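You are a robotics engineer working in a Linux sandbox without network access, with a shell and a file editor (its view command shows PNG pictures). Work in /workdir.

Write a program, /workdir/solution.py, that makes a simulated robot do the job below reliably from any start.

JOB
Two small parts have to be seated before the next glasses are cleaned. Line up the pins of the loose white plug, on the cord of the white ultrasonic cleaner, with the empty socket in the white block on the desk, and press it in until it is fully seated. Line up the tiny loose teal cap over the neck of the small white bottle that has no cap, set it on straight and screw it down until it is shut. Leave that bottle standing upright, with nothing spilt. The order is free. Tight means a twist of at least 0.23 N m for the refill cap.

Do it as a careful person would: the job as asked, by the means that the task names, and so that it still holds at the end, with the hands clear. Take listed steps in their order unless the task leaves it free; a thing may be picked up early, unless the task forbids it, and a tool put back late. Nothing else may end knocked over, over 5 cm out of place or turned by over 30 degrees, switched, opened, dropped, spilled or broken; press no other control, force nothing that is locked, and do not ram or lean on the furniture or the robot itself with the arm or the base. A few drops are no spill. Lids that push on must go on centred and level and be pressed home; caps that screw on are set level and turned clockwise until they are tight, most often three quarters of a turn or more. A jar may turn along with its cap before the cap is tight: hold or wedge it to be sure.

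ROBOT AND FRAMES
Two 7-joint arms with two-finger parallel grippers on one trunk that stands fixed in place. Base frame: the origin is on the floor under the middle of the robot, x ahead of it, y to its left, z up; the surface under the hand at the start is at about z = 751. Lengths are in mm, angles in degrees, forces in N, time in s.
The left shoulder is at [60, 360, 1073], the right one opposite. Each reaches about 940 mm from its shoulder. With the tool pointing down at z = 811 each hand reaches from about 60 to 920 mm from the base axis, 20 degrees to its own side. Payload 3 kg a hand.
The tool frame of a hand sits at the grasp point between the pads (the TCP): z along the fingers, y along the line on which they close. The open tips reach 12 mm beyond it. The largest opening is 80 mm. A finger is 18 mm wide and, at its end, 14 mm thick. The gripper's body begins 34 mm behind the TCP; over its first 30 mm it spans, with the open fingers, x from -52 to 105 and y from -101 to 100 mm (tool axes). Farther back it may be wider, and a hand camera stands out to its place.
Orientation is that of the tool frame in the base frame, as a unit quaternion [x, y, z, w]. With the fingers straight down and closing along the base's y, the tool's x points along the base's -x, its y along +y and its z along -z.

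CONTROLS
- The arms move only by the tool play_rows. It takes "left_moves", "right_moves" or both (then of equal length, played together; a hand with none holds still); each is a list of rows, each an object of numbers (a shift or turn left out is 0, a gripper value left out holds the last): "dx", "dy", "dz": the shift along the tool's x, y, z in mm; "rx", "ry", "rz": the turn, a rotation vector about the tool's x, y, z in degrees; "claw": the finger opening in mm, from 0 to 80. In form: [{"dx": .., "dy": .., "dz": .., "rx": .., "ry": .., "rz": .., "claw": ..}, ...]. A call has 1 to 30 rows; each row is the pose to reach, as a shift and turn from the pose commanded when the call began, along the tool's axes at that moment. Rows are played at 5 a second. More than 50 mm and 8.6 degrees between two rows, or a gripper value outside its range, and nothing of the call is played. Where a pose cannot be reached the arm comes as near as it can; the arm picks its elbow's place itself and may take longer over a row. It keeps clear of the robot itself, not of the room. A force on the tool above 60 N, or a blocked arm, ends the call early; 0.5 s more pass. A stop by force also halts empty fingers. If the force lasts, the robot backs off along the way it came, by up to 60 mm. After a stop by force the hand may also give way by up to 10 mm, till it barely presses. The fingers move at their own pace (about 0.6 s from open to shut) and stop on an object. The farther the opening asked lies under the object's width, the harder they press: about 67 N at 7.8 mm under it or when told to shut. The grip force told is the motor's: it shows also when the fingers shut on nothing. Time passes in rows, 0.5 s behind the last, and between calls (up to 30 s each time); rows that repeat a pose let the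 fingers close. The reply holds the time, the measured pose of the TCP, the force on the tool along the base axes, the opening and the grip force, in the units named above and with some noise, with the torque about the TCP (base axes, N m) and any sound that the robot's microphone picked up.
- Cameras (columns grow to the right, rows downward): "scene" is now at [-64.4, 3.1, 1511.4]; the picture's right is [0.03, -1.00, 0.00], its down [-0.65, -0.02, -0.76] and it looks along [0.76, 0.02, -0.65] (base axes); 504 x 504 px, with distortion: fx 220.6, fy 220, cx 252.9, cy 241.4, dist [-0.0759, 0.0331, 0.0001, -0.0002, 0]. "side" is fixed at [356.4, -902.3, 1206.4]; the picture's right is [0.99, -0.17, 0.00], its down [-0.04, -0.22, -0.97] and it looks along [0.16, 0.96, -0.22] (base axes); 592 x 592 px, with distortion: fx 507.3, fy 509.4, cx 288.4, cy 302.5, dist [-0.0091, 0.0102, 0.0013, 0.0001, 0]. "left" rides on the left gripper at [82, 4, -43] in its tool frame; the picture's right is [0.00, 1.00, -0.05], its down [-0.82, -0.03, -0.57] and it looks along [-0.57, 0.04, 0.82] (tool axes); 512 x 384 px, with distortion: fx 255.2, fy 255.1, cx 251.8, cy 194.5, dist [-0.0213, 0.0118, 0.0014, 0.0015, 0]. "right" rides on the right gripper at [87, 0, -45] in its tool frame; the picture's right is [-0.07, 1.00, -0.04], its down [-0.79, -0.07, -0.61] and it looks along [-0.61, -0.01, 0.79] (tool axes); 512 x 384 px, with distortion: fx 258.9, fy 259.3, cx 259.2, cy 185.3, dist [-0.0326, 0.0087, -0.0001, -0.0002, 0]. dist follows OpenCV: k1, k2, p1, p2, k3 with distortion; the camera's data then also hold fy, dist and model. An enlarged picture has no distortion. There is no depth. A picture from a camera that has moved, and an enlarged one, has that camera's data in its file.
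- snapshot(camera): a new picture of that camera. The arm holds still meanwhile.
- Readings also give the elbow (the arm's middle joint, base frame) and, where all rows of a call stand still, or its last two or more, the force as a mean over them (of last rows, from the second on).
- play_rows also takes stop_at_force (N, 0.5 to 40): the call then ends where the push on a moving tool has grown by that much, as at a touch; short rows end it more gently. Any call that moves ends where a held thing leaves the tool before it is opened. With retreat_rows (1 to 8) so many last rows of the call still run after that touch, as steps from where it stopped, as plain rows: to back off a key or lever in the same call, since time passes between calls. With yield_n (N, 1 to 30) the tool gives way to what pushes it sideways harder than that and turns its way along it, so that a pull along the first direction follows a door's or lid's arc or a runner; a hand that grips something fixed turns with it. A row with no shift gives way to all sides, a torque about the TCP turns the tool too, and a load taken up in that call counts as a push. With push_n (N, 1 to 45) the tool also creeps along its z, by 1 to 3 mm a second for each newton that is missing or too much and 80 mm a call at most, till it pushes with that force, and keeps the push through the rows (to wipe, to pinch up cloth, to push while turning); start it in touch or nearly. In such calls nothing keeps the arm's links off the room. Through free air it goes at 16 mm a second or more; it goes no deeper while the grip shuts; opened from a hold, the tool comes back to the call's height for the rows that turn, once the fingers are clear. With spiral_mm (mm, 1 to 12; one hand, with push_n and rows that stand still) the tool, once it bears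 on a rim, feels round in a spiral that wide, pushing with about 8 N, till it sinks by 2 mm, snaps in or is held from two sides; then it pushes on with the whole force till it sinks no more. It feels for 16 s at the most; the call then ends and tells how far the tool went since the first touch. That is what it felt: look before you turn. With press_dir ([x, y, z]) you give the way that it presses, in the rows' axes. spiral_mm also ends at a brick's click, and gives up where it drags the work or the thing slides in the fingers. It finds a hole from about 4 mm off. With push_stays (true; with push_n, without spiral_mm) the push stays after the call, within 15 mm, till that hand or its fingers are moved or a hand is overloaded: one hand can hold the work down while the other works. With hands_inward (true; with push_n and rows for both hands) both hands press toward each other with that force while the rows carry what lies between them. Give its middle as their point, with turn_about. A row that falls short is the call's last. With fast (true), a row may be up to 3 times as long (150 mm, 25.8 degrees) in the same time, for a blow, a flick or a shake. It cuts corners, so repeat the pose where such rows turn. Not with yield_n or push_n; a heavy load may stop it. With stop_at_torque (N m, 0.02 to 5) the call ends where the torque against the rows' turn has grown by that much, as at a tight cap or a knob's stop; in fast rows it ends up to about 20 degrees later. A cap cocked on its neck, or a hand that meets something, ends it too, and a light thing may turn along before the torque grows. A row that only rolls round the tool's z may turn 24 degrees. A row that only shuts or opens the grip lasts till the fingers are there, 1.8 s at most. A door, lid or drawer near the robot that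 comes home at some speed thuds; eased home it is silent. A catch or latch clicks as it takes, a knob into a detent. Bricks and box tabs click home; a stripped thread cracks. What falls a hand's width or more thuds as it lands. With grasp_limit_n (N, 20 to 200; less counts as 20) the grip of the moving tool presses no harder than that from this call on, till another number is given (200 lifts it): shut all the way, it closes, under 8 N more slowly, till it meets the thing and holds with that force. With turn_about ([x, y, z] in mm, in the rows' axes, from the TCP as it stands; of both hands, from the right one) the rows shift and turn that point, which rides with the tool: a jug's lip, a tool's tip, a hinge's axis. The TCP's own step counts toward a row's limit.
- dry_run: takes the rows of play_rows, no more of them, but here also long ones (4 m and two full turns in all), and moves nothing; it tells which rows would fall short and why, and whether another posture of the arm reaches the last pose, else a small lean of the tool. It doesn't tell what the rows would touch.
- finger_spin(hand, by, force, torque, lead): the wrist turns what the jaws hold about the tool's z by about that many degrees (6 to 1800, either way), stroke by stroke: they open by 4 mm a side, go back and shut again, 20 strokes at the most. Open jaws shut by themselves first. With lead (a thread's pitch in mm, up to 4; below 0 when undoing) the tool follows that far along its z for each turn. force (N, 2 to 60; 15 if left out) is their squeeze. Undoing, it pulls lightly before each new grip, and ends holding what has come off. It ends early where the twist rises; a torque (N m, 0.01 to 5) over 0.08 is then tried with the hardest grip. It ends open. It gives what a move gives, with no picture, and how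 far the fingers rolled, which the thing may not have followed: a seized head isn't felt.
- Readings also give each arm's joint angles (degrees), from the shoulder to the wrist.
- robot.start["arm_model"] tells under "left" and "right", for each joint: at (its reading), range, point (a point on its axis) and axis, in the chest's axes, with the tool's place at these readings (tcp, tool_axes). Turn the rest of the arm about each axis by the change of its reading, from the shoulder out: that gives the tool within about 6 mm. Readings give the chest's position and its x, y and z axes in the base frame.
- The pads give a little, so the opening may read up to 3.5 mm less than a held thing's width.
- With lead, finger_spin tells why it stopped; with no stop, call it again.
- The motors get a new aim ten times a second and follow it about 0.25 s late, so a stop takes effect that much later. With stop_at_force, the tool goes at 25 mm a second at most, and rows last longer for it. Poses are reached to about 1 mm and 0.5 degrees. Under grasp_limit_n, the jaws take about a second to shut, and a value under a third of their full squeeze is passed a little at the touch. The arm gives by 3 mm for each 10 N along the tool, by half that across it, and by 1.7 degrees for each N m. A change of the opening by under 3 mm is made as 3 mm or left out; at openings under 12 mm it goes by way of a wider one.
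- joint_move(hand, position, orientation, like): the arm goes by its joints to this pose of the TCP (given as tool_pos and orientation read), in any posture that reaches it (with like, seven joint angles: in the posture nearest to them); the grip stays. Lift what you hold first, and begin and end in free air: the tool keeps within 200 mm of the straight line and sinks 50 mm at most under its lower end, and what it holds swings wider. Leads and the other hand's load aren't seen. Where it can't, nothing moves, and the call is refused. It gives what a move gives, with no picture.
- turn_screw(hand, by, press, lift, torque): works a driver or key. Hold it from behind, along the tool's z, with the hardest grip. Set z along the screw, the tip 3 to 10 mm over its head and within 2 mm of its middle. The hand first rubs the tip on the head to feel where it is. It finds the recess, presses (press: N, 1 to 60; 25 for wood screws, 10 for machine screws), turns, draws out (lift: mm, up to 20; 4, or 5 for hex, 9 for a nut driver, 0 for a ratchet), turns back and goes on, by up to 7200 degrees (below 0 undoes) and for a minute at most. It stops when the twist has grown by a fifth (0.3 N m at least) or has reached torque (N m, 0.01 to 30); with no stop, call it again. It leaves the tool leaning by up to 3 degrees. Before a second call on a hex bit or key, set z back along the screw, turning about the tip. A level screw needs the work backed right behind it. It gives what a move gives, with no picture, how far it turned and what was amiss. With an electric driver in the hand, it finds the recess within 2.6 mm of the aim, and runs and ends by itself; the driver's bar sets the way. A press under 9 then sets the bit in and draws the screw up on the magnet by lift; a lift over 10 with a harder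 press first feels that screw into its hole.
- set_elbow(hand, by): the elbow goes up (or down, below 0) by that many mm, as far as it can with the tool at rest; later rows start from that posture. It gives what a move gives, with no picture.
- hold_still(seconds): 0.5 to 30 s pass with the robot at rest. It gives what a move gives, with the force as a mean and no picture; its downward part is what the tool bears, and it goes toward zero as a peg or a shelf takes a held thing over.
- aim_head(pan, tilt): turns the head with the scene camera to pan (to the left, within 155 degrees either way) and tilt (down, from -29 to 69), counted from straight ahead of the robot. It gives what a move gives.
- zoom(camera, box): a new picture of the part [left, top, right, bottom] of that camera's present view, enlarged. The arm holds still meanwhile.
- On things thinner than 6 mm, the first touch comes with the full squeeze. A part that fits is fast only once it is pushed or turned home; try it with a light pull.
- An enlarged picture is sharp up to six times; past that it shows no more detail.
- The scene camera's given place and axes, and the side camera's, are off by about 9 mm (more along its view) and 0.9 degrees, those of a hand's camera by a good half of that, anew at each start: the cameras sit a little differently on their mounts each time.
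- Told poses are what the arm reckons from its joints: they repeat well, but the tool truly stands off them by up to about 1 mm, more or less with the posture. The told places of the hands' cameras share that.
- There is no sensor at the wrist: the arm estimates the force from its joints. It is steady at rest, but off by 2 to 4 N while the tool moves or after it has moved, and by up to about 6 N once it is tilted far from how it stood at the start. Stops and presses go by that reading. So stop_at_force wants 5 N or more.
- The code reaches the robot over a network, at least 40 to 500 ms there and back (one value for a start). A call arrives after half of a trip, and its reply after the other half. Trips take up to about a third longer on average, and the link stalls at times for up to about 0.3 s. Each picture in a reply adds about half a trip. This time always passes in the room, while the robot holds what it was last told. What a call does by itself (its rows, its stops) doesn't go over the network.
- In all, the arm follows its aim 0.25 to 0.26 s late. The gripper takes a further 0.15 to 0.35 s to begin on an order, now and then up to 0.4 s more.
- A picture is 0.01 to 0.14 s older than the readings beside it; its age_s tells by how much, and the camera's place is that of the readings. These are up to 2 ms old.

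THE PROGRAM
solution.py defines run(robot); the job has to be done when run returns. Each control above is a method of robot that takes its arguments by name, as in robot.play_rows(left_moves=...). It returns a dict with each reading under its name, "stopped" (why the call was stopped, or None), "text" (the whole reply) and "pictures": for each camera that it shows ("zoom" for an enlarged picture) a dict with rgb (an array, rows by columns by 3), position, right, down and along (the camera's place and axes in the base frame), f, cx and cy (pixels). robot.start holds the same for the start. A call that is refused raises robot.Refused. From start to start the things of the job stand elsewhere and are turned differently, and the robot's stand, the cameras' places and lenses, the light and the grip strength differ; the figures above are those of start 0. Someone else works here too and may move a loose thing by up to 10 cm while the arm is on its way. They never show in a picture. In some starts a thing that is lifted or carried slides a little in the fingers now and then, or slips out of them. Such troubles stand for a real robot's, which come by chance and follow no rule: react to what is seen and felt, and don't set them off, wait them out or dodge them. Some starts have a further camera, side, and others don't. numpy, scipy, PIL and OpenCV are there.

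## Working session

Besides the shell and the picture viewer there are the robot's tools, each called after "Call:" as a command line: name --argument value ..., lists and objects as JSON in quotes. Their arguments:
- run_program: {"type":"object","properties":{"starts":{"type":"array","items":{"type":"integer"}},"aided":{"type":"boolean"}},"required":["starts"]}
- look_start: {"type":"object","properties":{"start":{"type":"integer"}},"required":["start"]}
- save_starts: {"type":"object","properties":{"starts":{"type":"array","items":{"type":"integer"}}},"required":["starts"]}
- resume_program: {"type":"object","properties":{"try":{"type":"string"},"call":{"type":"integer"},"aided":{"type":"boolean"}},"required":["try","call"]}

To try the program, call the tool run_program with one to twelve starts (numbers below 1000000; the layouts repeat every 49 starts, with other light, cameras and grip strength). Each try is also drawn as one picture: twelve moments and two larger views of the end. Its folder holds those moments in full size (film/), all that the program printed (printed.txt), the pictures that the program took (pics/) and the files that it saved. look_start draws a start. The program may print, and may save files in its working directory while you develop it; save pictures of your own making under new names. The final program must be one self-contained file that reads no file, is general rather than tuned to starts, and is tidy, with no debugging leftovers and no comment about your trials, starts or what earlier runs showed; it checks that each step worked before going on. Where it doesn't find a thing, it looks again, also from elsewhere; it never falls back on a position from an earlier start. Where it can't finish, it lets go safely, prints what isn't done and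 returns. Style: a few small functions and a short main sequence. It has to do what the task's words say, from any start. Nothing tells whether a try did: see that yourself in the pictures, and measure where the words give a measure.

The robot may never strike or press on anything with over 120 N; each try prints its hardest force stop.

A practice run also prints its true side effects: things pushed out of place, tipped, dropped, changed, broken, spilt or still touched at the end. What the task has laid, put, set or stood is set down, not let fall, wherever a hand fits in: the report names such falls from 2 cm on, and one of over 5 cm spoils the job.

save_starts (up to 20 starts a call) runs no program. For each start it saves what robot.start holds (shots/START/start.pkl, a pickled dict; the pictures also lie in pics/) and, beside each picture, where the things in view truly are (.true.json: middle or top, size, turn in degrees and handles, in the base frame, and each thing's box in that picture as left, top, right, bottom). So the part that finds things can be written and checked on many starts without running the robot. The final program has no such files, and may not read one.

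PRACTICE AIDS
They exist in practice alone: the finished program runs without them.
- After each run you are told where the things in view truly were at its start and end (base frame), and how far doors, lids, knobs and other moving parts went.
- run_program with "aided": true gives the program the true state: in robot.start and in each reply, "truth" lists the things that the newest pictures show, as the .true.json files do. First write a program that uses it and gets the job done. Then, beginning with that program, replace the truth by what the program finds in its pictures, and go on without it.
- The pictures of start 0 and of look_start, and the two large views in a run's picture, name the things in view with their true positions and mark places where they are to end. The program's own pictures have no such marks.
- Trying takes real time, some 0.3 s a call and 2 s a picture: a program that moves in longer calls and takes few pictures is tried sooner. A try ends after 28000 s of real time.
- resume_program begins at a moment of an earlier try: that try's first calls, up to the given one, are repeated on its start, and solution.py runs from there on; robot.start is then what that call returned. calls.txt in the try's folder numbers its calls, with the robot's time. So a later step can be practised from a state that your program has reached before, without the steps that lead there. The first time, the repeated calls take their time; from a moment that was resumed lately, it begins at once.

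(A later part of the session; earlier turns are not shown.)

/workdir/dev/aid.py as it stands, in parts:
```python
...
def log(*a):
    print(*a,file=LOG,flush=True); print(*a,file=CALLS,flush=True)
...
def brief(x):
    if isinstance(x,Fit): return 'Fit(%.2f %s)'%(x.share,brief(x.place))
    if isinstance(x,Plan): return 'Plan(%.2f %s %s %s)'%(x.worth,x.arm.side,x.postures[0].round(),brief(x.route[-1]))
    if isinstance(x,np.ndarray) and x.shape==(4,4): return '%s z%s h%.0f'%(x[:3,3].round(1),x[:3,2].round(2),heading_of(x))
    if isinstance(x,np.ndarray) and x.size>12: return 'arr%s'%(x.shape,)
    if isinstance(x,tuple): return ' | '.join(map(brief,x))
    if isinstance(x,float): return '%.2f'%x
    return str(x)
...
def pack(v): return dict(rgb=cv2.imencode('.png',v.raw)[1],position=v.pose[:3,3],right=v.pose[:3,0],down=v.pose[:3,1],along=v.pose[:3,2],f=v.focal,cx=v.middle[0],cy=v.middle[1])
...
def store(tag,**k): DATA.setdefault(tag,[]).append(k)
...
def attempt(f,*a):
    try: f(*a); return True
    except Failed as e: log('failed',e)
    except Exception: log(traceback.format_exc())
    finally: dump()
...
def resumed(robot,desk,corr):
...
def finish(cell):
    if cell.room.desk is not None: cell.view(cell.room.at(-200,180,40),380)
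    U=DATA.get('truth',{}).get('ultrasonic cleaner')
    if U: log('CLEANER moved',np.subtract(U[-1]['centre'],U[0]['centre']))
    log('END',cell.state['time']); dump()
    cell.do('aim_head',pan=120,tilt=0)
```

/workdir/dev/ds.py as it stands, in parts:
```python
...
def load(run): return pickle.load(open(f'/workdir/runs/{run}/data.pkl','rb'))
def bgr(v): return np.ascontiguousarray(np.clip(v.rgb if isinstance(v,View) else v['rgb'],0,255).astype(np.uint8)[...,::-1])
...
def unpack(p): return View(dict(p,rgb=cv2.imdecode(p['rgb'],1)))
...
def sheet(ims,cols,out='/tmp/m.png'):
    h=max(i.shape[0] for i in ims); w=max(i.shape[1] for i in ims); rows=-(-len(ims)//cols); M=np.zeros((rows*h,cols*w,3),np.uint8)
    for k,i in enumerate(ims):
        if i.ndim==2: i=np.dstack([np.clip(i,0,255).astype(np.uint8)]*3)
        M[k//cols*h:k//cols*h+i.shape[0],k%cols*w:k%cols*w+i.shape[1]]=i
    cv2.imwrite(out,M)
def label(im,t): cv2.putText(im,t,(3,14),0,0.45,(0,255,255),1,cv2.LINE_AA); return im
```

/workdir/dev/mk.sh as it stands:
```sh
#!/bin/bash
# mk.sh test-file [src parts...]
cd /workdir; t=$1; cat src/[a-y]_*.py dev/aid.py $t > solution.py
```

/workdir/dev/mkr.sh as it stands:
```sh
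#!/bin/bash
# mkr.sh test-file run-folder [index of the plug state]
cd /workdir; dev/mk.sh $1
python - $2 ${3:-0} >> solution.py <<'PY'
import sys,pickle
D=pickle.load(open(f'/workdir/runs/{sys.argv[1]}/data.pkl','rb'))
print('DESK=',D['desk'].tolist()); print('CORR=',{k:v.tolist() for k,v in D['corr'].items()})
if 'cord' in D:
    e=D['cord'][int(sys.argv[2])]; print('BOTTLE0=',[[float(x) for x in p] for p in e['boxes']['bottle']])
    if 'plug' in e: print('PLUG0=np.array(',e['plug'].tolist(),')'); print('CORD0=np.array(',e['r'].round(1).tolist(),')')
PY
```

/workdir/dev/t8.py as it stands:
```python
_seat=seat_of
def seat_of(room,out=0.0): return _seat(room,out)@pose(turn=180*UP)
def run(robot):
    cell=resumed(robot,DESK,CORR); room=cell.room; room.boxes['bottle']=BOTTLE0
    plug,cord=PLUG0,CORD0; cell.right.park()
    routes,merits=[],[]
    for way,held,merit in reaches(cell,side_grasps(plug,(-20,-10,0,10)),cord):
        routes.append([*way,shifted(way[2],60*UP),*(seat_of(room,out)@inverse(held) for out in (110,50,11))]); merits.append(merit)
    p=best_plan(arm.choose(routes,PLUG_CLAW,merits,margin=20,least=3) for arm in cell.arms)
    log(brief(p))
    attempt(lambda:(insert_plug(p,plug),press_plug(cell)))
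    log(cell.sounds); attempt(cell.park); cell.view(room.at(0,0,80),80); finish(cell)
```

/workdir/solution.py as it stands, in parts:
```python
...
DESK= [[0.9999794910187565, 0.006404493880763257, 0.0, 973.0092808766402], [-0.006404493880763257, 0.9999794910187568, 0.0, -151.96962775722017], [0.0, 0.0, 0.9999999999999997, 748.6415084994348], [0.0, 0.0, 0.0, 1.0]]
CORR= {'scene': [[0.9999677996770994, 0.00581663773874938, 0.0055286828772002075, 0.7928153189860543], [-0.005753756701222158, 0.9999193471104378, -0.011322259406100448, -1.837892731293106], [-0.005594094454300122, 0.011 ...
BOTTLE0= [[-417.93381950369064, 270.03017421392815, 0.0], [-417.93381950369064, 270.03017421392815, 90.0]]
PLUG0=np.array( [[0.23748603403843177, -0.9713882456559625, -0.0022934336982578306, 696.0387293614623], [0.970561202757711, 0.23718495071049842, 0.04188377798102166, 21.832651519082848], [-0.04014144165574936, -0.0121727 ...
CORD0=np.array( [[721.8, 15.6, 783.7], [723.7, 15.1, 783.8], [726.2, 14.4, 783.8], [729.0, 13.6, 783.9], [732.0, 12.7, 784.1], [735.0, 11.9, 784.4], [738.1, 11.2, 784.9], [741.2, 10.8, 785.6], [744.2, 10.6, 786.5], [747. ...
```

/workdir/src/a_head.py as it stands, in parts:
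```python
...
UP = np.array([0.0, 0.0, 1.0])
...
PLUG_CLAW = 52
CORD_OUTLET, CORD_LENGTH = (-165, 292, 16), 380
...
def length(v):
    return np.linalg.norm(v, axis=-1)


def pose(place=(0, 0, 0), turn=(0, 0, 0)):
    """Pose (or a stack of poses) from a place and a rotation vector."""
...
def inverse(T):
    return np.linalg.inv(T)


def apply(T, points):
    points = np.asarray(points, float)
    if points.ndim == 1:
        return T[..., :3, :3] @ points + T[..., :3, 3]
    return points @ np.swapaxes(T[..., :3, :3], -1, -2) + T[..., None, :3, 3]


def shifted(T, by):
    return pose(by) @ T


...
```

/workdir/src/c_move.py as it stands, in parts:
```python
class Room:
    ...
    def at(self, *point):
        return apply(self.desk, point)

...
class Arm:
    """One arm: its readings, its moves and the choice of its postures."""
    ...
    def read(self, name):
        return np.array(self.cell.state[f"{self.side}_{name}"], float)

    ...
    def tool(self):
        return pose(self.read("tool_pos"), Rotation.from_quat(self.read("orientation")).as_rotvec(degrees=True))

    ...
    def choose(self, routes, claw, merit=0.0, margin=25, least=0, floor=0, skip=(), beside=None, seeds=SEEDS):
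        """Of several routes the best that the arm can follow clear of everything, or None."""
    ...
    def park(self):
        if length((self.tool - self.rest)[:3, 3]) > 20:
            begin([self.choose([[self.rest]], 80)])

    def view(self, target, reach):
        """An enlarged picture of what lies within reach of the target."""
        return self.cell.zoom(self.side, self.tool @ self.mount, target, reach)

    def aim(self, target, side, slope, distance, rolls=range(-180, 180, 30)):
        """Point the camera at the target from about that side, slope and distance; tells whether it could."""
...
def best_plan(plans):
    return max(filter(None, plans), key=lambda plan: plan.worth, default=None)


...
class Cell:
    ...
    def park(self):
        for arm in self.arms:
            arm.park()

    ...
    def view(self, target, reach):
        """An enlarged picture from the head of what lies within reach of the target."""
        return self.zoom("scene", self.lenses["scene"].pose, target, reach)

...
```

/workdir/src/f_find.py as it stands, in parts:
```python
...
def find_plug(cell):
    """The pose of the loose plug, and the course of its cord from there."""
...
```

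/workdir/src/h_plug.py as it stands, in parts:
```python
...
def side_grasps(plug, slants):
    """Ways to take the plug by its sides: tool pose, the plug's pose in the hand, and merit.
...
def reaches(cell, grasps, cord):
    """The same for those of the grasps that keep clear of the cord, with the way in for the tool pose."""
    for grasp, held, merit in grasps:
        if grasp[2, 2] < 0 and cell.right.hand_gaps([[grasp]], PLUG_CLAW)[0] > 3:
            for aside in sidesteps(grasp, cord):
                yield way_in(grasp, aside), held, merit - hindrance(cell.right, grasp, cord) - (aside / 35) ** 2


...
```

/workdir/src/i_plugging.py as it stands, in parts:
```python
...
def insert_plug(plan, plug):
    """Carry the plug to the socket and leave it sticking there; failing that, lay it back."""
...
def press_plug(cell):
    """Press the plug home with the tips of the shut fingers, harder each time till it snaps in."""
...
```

View /tmp/m.png

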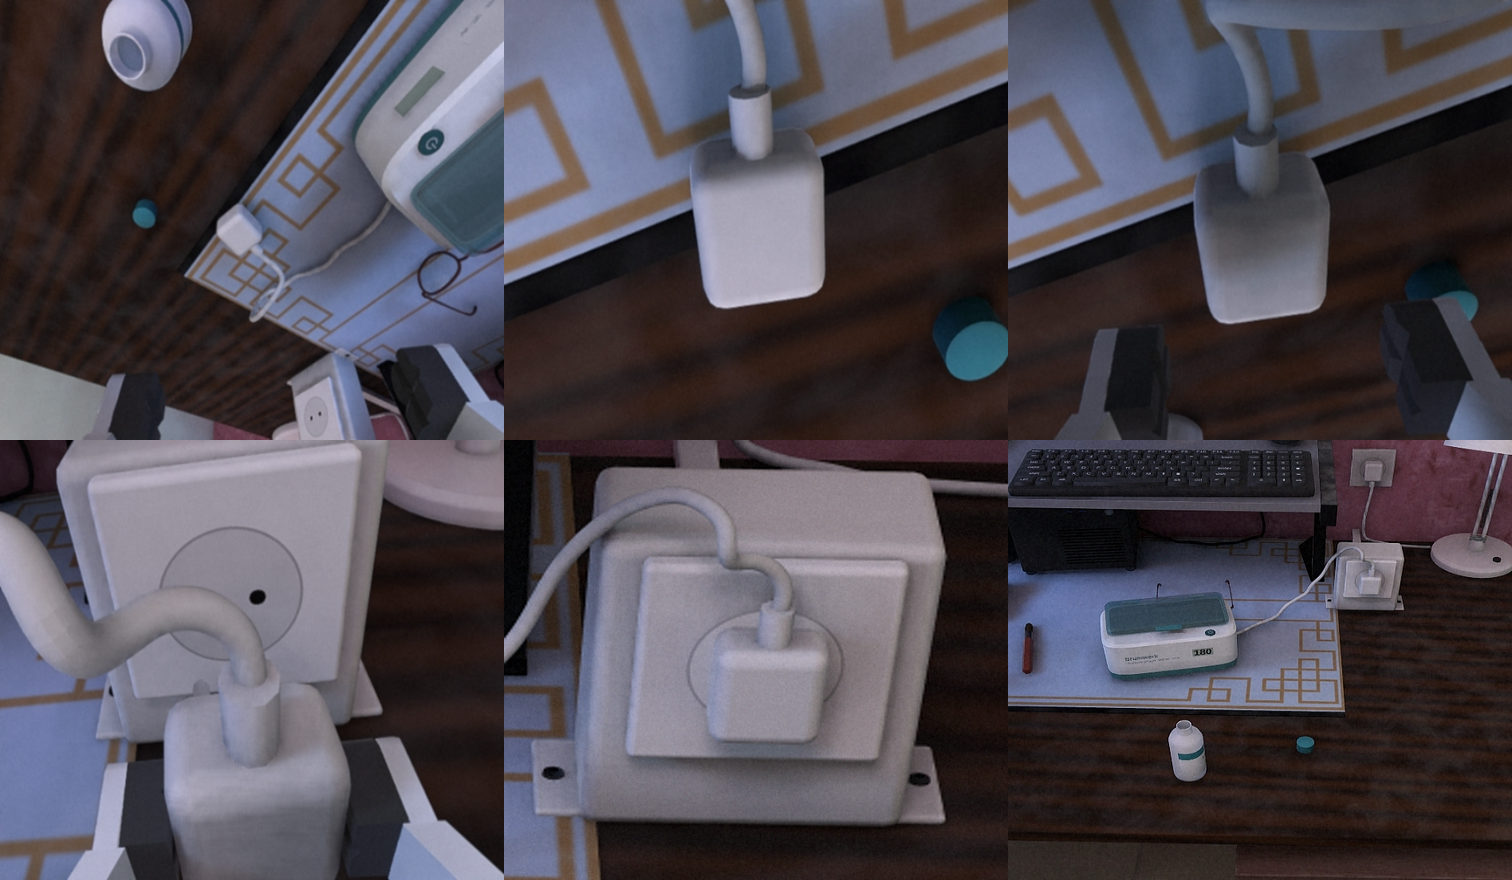

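```bash
cd /workdir && cat >> dev/aid.py <<'E'
def watch(cell,side=150,slope=30):
    """debug: the left camera watches every move of the right arm"""
    L=cell.left; L.aim(cell.room.at(-130,100,60),side,slope,480,rolls=(0,30,-30,180)); L.rest=L.tool
    mv=Arm.move
    def m(s,*a,**k):
        r=mv(s,*a,**k)
        if s is cell.right:
            v=L.view((s.tool[:3,3]*2+cell.room.at(*CORD_OUTLET))/3,190); store('watch',view=pack(v),n=cell.robot.n); U=DATA['truth']['ultrasonic cleaner']
            log('   watch',cell.robot.n,apply(inverse(cell.room.desk),s.tool[:3,3]).round(),np.subtract(U[-1]['centre'],U[0]['centre']))
        return r
    Arm.move=m
E
sed -i 's/plug,cord=PLUG0,CORD0; cell.right.park()/plug,cord=PLUG0,CORD0; cell.right.park(); watch(cell)/; s/for arm in cell.arms)/for arm in [cell.right])/' dev/t8.py
cat > dev/w.py <<'E'
exec(open('/workdir/dev/ds.py').read())
D=load(sys.argv[1]); W=D['watch']; W=[W[int(i)] for i in sys.argv[2:]] or W
def up(e):
    v=unpack(e['view']); im=bgr(v); im=np.clip(im*(220/np.percentile(im,99)),0,255).astype(np.uint8)
    if v.pose[2,1]>0: im=im[::-1,::-1].copy()
    return label(cv2.resize(im,(400,300)),str(e['n']))
sheet([up(e) for e in W],4)
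E
dev/mkr.sh dev/t8.py 047_start40 0
```

```text
(no output)
```

Call:
resume_program --try "047_start40" --call 87 --aided true

```text
start 40: the program ran to its end; ended at 131 s after 14 calls; force stops 0; side effects: none; picture: runs/049_start40/film.png
truly, at the start (base frame, mm): ultrasonic cleaner plug middle [696.0, 22.0, 773.0], turned 76.0 degrees; socket middle [984.0, -152.0, 830.0], turned -90.0 degrees; refill bottle middle [555.0, 117.0, 802.0], turned 36.0 degrees; cleaner start button middle [739.0, 185.0, 834.0], slid to -0.0 (shut 0.0, open 2.0); cleaner lid middle [801.0, 245.0, 843.0], turned to -0.0 degrees (shut 0.0, open 98.0); ultrasonic cleaner middle [790.0, 245.0, 792.0], turned -90.0 degrees; refill cap middle [607.0, -40.0, 757.0], turned -94.0 degrees; refill cap middle [729.0, 540.0, 851.0], turned -77.0 degrees; keyboard middle [980.0, 173.0, 1040.0], turned -88.0 degrees; empty refill bottle middle [729.0, 540.0, 803.0], turned -77.0 degrees
truly, at the end (base frame, mm): ultrasonic cleaner plug middle [696.0, 22.0, 773.0], turned 76.0 degrees; socket middle [984.0, -152.0, 830.0], turned -90.0 degrees; refill bottle middle [555.0, 117.0, 802.0], turned 36.0 degrees; cleaner start button middle [739.0, 185.0, 834.0], slid to -0.0 (shut 0.0, open 2.0); refill cap middle [607.0, -40.0, 757.0], turned -94.0 degrees; cleaner lid middle [801.0, 245.0, 843.0], turned to -0.0 degrees (shut 0.0, open 98.0); ultrasonic cleaner cord middle [795.0, 16.0, 776.0]; ultrasonic cleaner middle [790.0, 245.0, 792.0], turned -90.0 degrees; keyboard middle [980.0, 173.0, 1040.0], turned -88.0 degrees
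truly, parts that move: cleaner start button slides from 0 (shut) to 2 (open) mm: -0 at the start, -0 to -0 on the way, -0 at the end; cleaner lid turns from 0 (shut) to 98 (open) degrees: -0 at the start, -0 to -0 on the way, -0 at the end; reading glasses right temple turns from 88 (shut) to 0 (open) degrees: 0 at the start, 0 to 0 on the way, 0 at the end; reading glasses left temple turns from 84 (shut) to 0 (open) degrees: 0 at the start, 0 to 0 on the way, 0 at the end
```

```bash
cd /workdir && grep "watch\|CLEANER" runs/049_start40/log.txt; python dev/w.py 049_start40
```

```text
CLEANER moved [0. 0. 0.]Traceback (most recent call last):
  File "/workdir/dev/w.py", line 2, in <module>
    D=load(sys.argv[1]); W=D['watch']; W=[W[int(i)] for i in sys.argv[2:]] or W
                           ~^^^^^^^^^
KeyError: 'watch'
```

View /tmp/m.png

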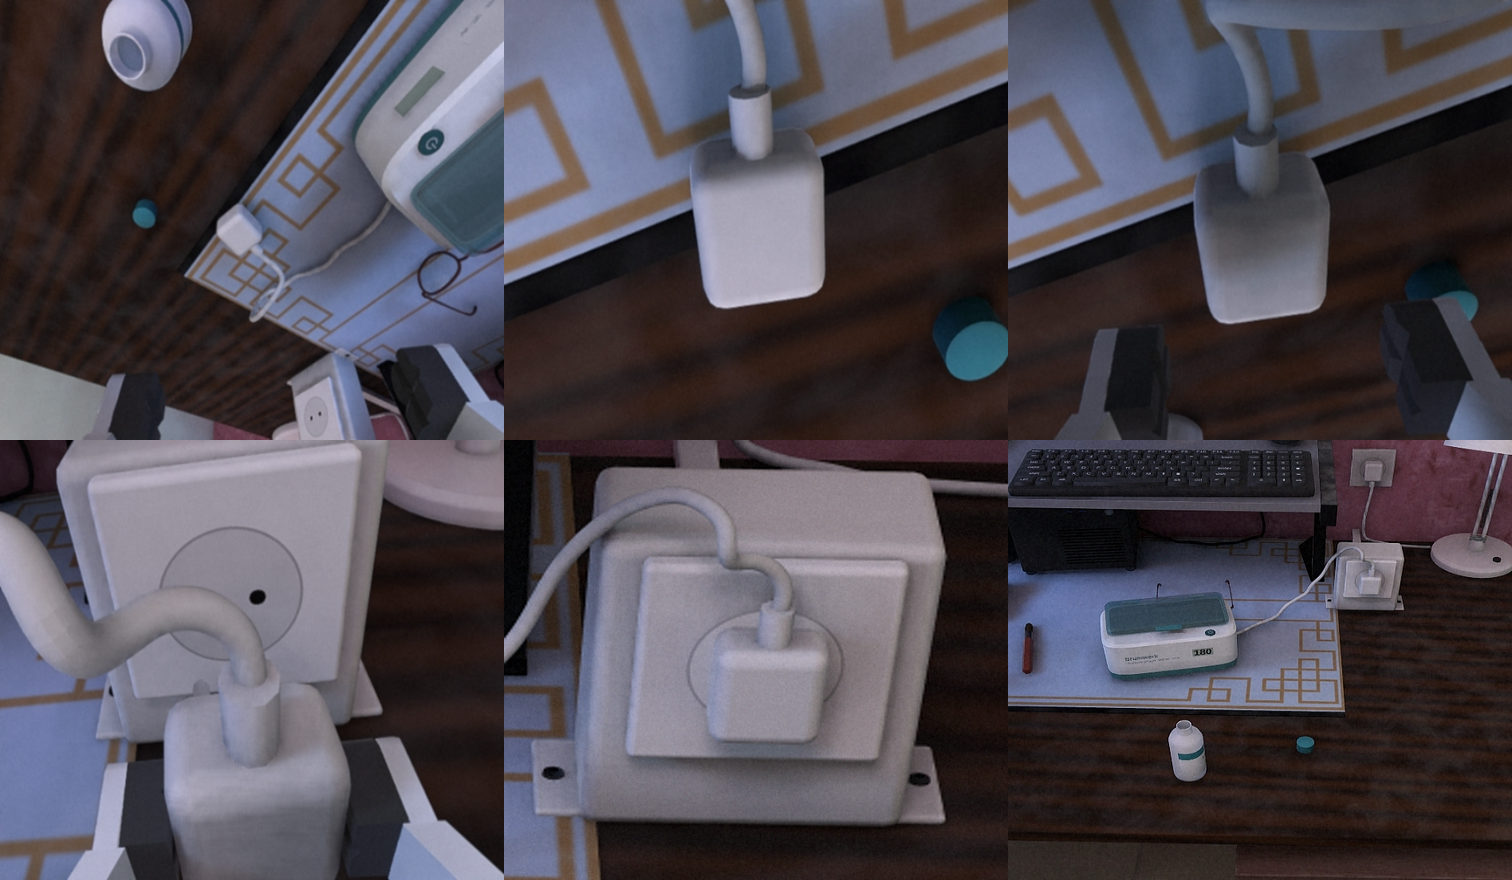

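```bash
cd /workdir && cut -c1-200 runs/049_start40/log.txt | head -4; sed -i 's/def watch(cell,side=150,slope=30)/def watch(cell,side=118,slope=28)/; s/side,slope,480,rolls=(0,30,-30,180)/side,slope,540/' dev/aid.py; dev/mkr.sh dev/t8.py 047_start40 0
```

```text
None
Traceback (most recent call last):
  File "solution.py", line 1353, in attempt
    try: f(*a); return True
```

Call:
resume_program --try "047_start40" --call 87 --aided true

```text
start 40: the program ran to its end; ended at 180 s after 54 calls; force stops 0; side effects: none; picture: runs/050_start40/film.png
truly, at the start (base frame, mm): ultrasonic cleaner plug middle [696.0, 22.0, 773.0], turned 76.0 degrees; socket middle [984.0, -152.0, 830.0], turned -90.0 degrees; refill bottle middle [555.0, 117.0, 802.0], turned 36.0 degrees; cleaner start button middle [739.0, 185.0, 834.0], slid to -0.0 (shut 0.0, open 2.0); cleaner lid middle [801.0, 245.0, 843.0], turned to -0.0 degrees (shut 0.0, open 98.0); ultrasonic cleaner middle [790.0, 245.0, 792.0], turned -90.0 degrees; refill cap middle [607.0, -40.0, 757.0], turned -94.0 degrees; refill cap middle [729.0, 540.0, 851.0], turned -77.0 degrees; keyboard middle [980.0, 173.0, 1040.0], turned -88.0 degrees; empty refill bottle middle [729.0, 540.0, 803.0], turned -77.0 degrees
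truly, at the end (base frame, mm): ultrasonic cleaner plug middle [694.0, 47.0, 773.0], turned 65.0 degrees; socket middle [984.0, -152.0, 830.0], turned -90.0 degrees; refill bottle middle [555.0, 117.0, 802.0], turned 36.0 degrees; cleaner start button middle [739.0, 185.0, 834.0], slid to -0.0 (shut 0.0, open 2.0); cleaner lid middle [801.0, 245.0, 843.0], turned to -0.0 degrees (shut 0.0, open 98.0); ultrasonic cleaner middle [790.0, 245.0, 792.0], turned -90.0 degrees; keyboard middle [980.0, 173.0, 1040.0], turned -88.0 degrees; refill cap middle [729.0, 540.0, 851.0], turned -77.0 degrees; lens brush middle [845.0, 411.0, 757.0], turned 13.0 degrees; empty refill bottle middle [729.0, 540.0, 803.0], turned -77.0 degrees; ultrasonic cleaner cord middle [788.0, 22.0, 776.0]; reading glasses middle [936.0, 145.0, 773.0], turned -82.0 degrees; refill cap middle [607.0, -40.0, 757.0], turned -94.0 degrees; measuring jug middle [543.0, 626.0, 822.0], turned -104.0 degrees
truly, parts that move: cleaner start button slides from 0 (shut) to 2 (open) mm: -0 at the start, -0 to -0 on the way, -0 at the end; cleaner lid turns from 0 (shut) to 98 (open) degrees: -0 at the start, -0 to -0 on the way, -0 at the end; reading glasses right temple turns from 88 (shut) to 0 (open) degrees: 0 at the start, 0 to 0 on the way, 0 at the end; reading glasses left temple turns from 84 (shut) to 0 (open) degrees: 0 at the start, 0 to 0 on the way, 0 at the end; top pedestal drawer slides from 0 (shut) to 455 (open) mm: 0 at the start, 0 to 0 on the way, 0 at the end
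```

```bash
cd /workdir && grep "watch\|CLEANER" runs/050_start40/log.txt; python dev/w.py 050_start40
```

```text
   watch 17 [-277.  174.   73.] [0. 0. 0.]
   watch 19 [-277.  173.   71.] [0. 0. 0.]
   watch 24 [-277.  174.   72.] [0. 0. 0.]
   watch 26 [-277.  173.   71.] [0. 0. 0.]
   watch 32 [-277.  172.   39.] [0. 0. 0.]
   watch 34 [-277.  173.   40.] [0. 0. 0.]
   watch 40 [-278.  173.  100.] [0. 0. 0.]
   watch 43 [-278.  177.  170.] [0. 0. 0.]
CLEANER moved [0. 0. 0.]
```

```bash
cd /workdir && cut -c1-330 runs/050_start40/long.txt | grep -v "zoom\|watch" | sed -n '22,42p'; grep -A14 "confirm plug 0.98" runs/048_start40/long.txt | cut -c1-200
```

```text
   #23 play_ r 148.5 [697.1, 24.3, 820.6] F [-1.2, -0.9, -0.3] Tz 0.27 -0.11 gap 52.0 0.1 [   4.   64.   44.   70.  -47.   65. -114.] {'stop_at_force': 12} 
   #25 play_ r 149.6 [697.3, 22.8, 819.7] F [-0.8, -0.7, -1.6] Tz 0.27 -0.11 gap 52.0 0.2 [   3.   64.   44.   71.  -47.   64. -114.]  
   #27 play_ r 151.2 [696.3, 23.8, 820.7] F [-0.5, -1.9, 0.8] Tz 0.27 -0.02 gap 52.0 0.0 [   3.   64.   44.   71.  -47.   64. -114.]  
   #28 play_ r 152.4 [697.7, 22.8, 820.2] F [-0.4, -0.3, 1.4] Tz 0.26 -0.04 gap 52.0 0.1 [   3.   64.   44.   71.  -47.   64. -114.]  
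   #29 play_ r 153.7 [696.6, 23.5, 820.7] F [-1.3, -1.0, 0.0] Tz 0.27 -0.05 gap 52.0 0.1 [   3.   64.   44.   71.  -47.   64. -114.]  
  confirm plug 0.96 [ 1.16 -0.07  1.2 ] [-1.96 -2.26  0.3 ]
   #31 play_ r 156.3 [697.0, 21.7, 788.1] F [0.3, -0.6, -0.9] Tz 0.26 -0.1 gap 52.0 0.1 [   4.   67.   42.   70.  -48.   61. -114.] {'stop_at_force': 12} 
   #33 play_ r 157.4 [697.6, 22.5, 788.4] F [0.2, 0.0, -0.5] Tz 0.25 -0.13 gap 52.0 0.1 [   4.   67.   42.   69.  -48.   62. -115.]  
   #35 play_ r 158.9 [697.3, 22.5, 788.2] F [0.2, -1.8, -0.2] Tz 0.24 -0.17 gap 52.0 0.1 [   4.   67.   42.   69.  -48.   62. -114.]  
   #36 play_ r 160.2 [697.1, 21.8, 788.4] F [-1.7, 0.4, -0.6] Tz 0.24 -0.15 gap 52.0 0.1 [   4.   67.   42.   70.  -47.   62. -115.]  
   #37 play_ r 161.6 [697.2, 22.0, 788.8] F [0.3, 1.4, -1.1] Tz 0.23 -0.12 gap 52.0 0.1 [   4.   66.   42.   70.  -48.   61. -114.]  
   #38 play_ r 163.3 [697.2, 22.0, 788.5] F [0.4, 1.4, -0.8] Tz 0.23 -0.18 gap 35.6 33.0 [   4.   67.   42.   70.  -48.   61. -114.]  
   #39 play_ r 165.2 [696.3, 22.5, 848.8] F [-0.3, -0.4, -1.3] Tz 0.23 -0.24 gap 26.8 0.1 [   2.   62.   46.   72.  -46.   66. -114.]  ['stopped in row 5 (right hand): the held thing left the tool; the commanded pose is now the measured one']
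   #41 play_ r 167.0 [696.3, 22.6, 848.8] F [-0.6, 0.1, -1.3] Tz 0.23 -0.25 gap 51.7 0.0 [   2.   62.   46.   72.  -46.   66. -114.]  
   #42 play_ r 168.9 [696.3, 26.4, 918.8] F [-1.1, 0.7, -2.1] Tz 0.22 -0.16 gap 51.7 0.0 [   2.   57.   48.   70.  -43.   72. -116.]  
#43 insert_plug FAILED what the hand carried slipped out or got caught
failed what the hand carried slipped out or got caught

   #44 joint r 171.4 [692.7, -81.1, 988.5] F [-0.7, -1.3, -1.7] Tz 0.23 -0.21 gap 51.7 0.0 [ -1.  38.  38.  83. -36.  74. -95.]  
   #45 joint r 172.8 [665.9, -211.5, 1063.4] F [-0.6, -0.8, -2.3] Tz 0.26 -0.27 gap 51.7 0.1 [ -3.  19.  26.  96. -27.  76. -75.]  
   #46 joint r 174.2 [606.0, -327.7, 1130.7] F [0.2, 0.3, -0.8] Tz 0.21 -0.26 gap 51.7 0.0 [-10.   1.  20. 108. -20.  78. -56.]  
  confirm plug 0.98 [ 1.21 -0.43  1.3 ] [-1.88 -2.28  0.28]
   #22 play_ r 145.5 [697.1, 21.0, 788.5] F [-0.4, -1.2, -1.1] Tz 0.11 -0.12 gap 52.0 0.0 [   4.   67.   42.   70.  -48.   62. -114.] {'stop_at_force': 12} 
   #23 play_ r 146.4 [697.3, 22.3, 788.7] F [-2.0, -1.6, -1.1] Tz 0.11 -0.19 gap 52.0 0.1 [   4.   67.   42.   70.  -48.   61. -114.]  
   #24 play_ r 147.7 [697.4, 21.4, 788.3] F [0.1, -0.4, -1.5] Tz 0.11 -0.2 gap 52.0 0.0 [   4.   67.   42.   70.  -48.   62. -114.]  
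   #25 play_ r 149.0 [697.6, 21.5, 788.3] F [-0.7, 0.5, -1.7] Tz 0.12 -0.17 gap 52.0 0.1 [   4.   67.   42.   70.  -47.   61. -114.]  
   #26 play_ r 150.3 [697.2, 21.9, 788.7] F [-0.5, -1.0, -0.1] Tz 0.12 -0.13 gap 52.0 0.1 [   4.   67.   42.   70.  -47.   62. -114.]  
   #27 play_ r 152.1 [697.1, 22.0, 788.7] F [-0.5, -1.0, 0.0] Tz 0.12 -0.12 gap 35.9 33.7 [   4.   67.   42.   70.  -47.   62. -114.]  
   #28 play_ r 153.7 [695.9, 22.6, 848.1] F [-2.2, 0.0, -2.3] Tz 0.08 -0.12 gap 35.9 32.2 [   2.   62.   46.   72.  -47.   66. -114.]  
   #29 play_ r 157.8 [844.8, -150.2, 828.0] F [-2.3, 1.3, -2.6] Tz 0.25 -0.12 gap 35.9 33.0 [  11.   58.    9.   86. -161.   57.  -19.]  
   #30 play_ r 159.5 [904.8, -151.3, 829.3] F [-4.1, 1.2, -1.9] Tz 0.27 -0.17 gap 35.6 32.4 [  20.   69.   -6.   63. -153.   43.  -14.]  
   #31 zoom right
  in hand 0.83 [ 0.31  0.68 -0.03] [ 0.77 -2.31  0.09]
   #32 play_ r 161.3 [926.5, -151.8, 828.4] F [-3.3, 2.9, -2.8] Tz 0.3 -0.14 gap 35.6 31.9 [  19.   76.   -6.   51. -149.   40.  -19.]  
   #33 play_ r 162.5 [928.4, -151.7, 829.4] F [-3.9, 2.0, -3.1] Tz 0.29 -0.2 gap 35.6 33.1 [  18.   76.   -5.   50. -148.   40.  -20.]  
   #34 play_ r 163.8 [927.2, -151.9, 829.3] F [-3.5, 1.8, -1.4] Tz 0.29 -0.09 gap 35.6 33.0 [  18.   76.   -6.   51. -148.   40.  -20.]  
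```

View /tmp/m.png

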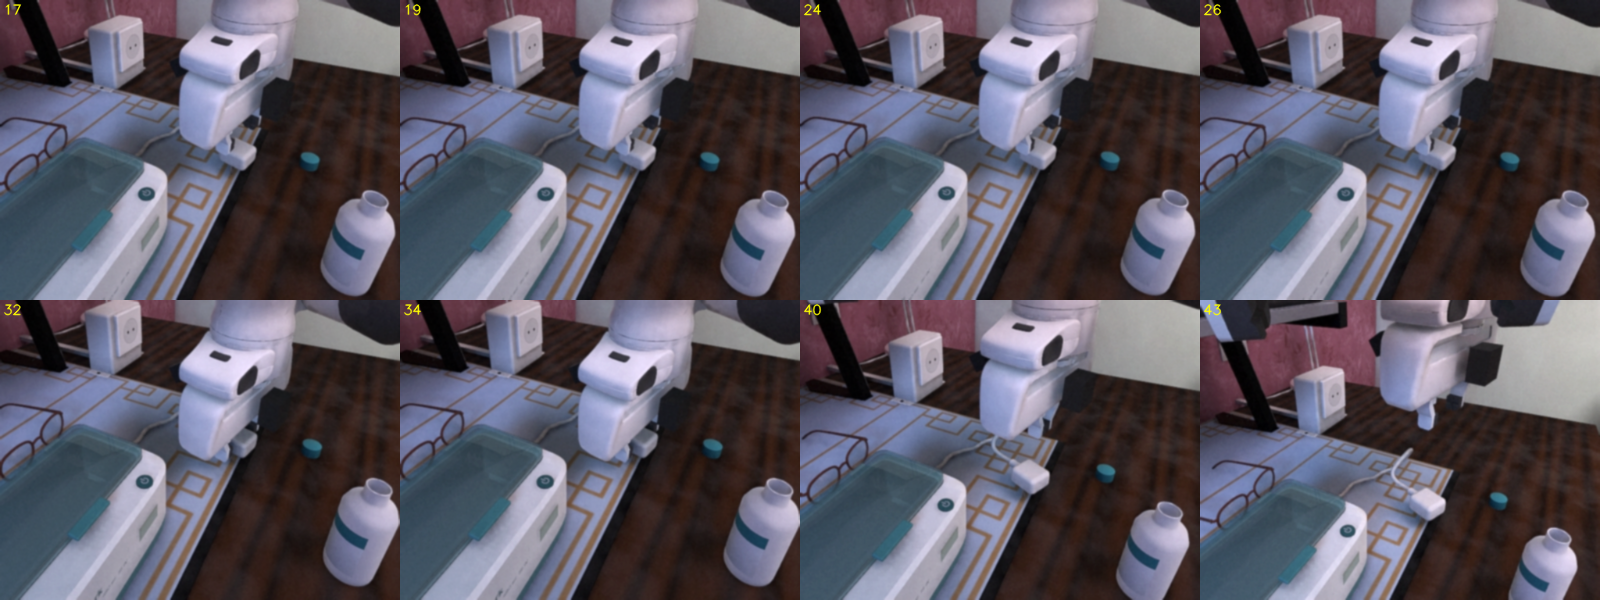

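```bash
cd /workdir && cat > dev/t8.py <<'E'
_seat=seat_of
def seat_of(room,out=0.0): return _seat(room,out)@pose(turn=180*UP)
def run(robot):
    cell=resumed(robot,DESK,CORR); room=cell.room; room.boxes['bottle']=BOTTLE0
    plug,cord=PLUG0,CORD0; cell.right.park(); watch(cell,112,25)
    for k in range(3):
        routes,merits=[],[]
        for way,held,merit in reaches(cell,side_grasps(plug,(-20,-10,0,10)),cord):
            routes.append([*way,shifted(way[2],60*UP),*(seat_of(room,out)@inverse(held) for out in (110,50,11))]); merits.append(merit)
        p=best_plan(arm.choose(routes,PLUG_CLAW,merits,margin=20,least=3) for arm in [cell.right])
        log(brief(p))
        if attempt(lambda:(insert_plug(p,plug),press_plug(cell))): break
        plug,cord=find_plug(cell); cell.right.park()
    log(cell.sounds); attempt(cell.park); finish(cell)
E
python - <<'E'
import re
s=open('/workdir/dev/aid.py').read()
s=s.replace("        if s is cell.right:\n","        if s is cell.right and length((s.tool-DATA.get('wl',0))[:3,3])>8:\n            DATA['wl']=s.tool\n")
open('/workdir/dev/aid.py','w').write(s)
E
dev/mkr.sh dev/t8.py 047_start40 0
```

```text
(no output)
```

Call:
resume_program --try "047_start40" --call 87 --aided true

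```text
start 40: the program ran to its end; ended at 342 s after 150 calls; force stops 0; side effects: none; picture: runs/051_start40/film.png
truly, at the start (base frame, mm): ultrasonic cleaner plug middle [696.0, 22.0, 773.0], turned 76.0 degrees; socket middle [984.0, -152.0, 830.0], turned -90.0 degrees; refill bottle middle [555.0, 117.0, 802.0], turned 36.0 degrees; cleaner start button middle [739.0, 185.0, 834.0], slid to -0.0 (shut 0.0, open 2.0); cleaner lid middle [801.0, 245.0, 843.0], turned to -0.0 degrees (shut 0.0, open 98.0); ultrasonic cleaner middle [790.0, 245.0, 792.0], turned -90.0 degrees; refill cap middle [607.0, -40.0, 757.0], turned -94.0 degrees; refill cap middle [729.0, 540.0, 851.0], turned -77.0 degrees; keyboard middle [980.0, 173.0, 1040.0], turned -88.0 degrees; empty refill bottle middle [729.0, 540.0, 803.0], turned -77.0 degrees
truly, at the end (base frame, mm): ultrasonic cleaner plug middle [970.0, -151.0, 830.0], turned 90.0 degrees; socket middle [984.0, -152.0, 830.0], turned -90.0 degrees; refill bottle middle [555.0, 117.0, 802.0], turned 36.0 degrees; cleaner lid middle [801.0, 245.0, 843.0], turned to -0.0 degrees (shut 0.0, open 98.0); cleaner start button middle [739.0, 185.0, 834.0], slid to -0.0 (shut 0.0, open 2.0); ultrasonic cleaner middle [790.0, 245.0, 792.0], turned -90.0 degrees; refill cap middle [729.0, 540.0, 851.0], turned -77.0 degrees; keyboard middle [980.0, 173.0, 1040.0], turned -88.0 degrees; lens brush middle [845.0, 411.0, 757.0], turned 13.0 degrees; empty refill bottle middle [729.0, 540.0, 803.0], turned -77.0 degrees; reading glasses middle [936.0, 145.0, 773.0], turned -82.0 degrees; funnel middle [817.0, 598.0, 777.0], turned -57.0 degrees; measuring jug middle [543.0, 626.0, 822.0],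 turned -104.0 degrees; reading glasses right temple middle [1012.0, 218.0, 772.0], turned to 0.0 degrees (shut 88.0, open 0.0); ultrasonic cleaner cord middle [898.0, -11.0, 825.0]; computer power button middle [1109.0, 305.0, 896.0], slid to -0.0 (shut 0.0, open 2.0)
truly, parts that move: cleaner start button slides from 0 (shut) to 2 (open) mm: -0 at the start, -0 to -0 on the way, -0 at the end; cleaner lid turns from 0 (shut) to 98 (open) degrees: -0 at the start, -0 to -0 on the way, -0 at the end; reading glasses right temple turns from 88 (shut) to 0 (open) degrees: 0 at the start, 0 to 0 on the way, 0 at the end; reading glasses left temple turns from 84 (shut) to 0 (open) degrees: 0 at the start, 0 to 0 on the way, 0 at the end; computer power button slides from 0 (shut) to 2 (open) mm: -0 at the start, -0 to -0 on the way, -0 at the end; top pedestal drawer slides from 0 (shut) to 455 (open) mm: 0 at the start, 0 to 0 on the way, 0 at the end; desk lamp switch slides from 0 (shut) to 2 (open) mm: -0 at the start, -0 to -0 on the way, -0 at the end
```

```bash
cd /workdir && grep "watch\|CLEANER\|FAILED" runs/051_start40/log.txt; python dev/w.py 051_start40
```

```text
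   watch 17 [-276.  173.   71.] [0. 0. 0.]
   watch 27 [-277.  171.   40.] [0. 0. 0.]
   watch 34 [-279.  172.   99.] [0. 0. 0.]
   watch 36 [-127.    1.   81.] [0. 0. 0.]
   watch 38 [-69.  -0.  80.] [0. 0. 0.]
   watch 42 [-128.    0.   80.] [0. 0. 0.]
   watch 44 [-278.  171.  101.] [0. 0. 0.]
   watch 46 [-278.  172.   40.] [0. 0. 0.]
   watch 49 [-279.  175.  110.] [0. 0. 0.]
#49 insert_plug FAILED the plug has turned in the fingers
   watch 95 [-293.  196.   62.] [0. 0. 0.]
   watch 107 [-286.  179.   34.] [0. 0. 0.]
   watch 114 [-286.  180.   94.] [0. 0. 0.]
   watch 116 [-129.    0.   79.] [0. 0. 0.]
   watch 118 [-68.  -1.  80.] [0. 0. 0.]
   watch 121 [-46.  -0.  79.] [0. 0. 0.]
   watch 124 [-36.   0.  79.] [0. 0. 0.]
   watch 129 [-101.    3.   82.] [0. 0. 0.]
   watch 133 [-50.  -1.  81.] [0. 0. 0.]
   watch 138 [-90.   2.  80.] [0. 0. 0.]
CLEANER moved [0. 0. 0.]
```

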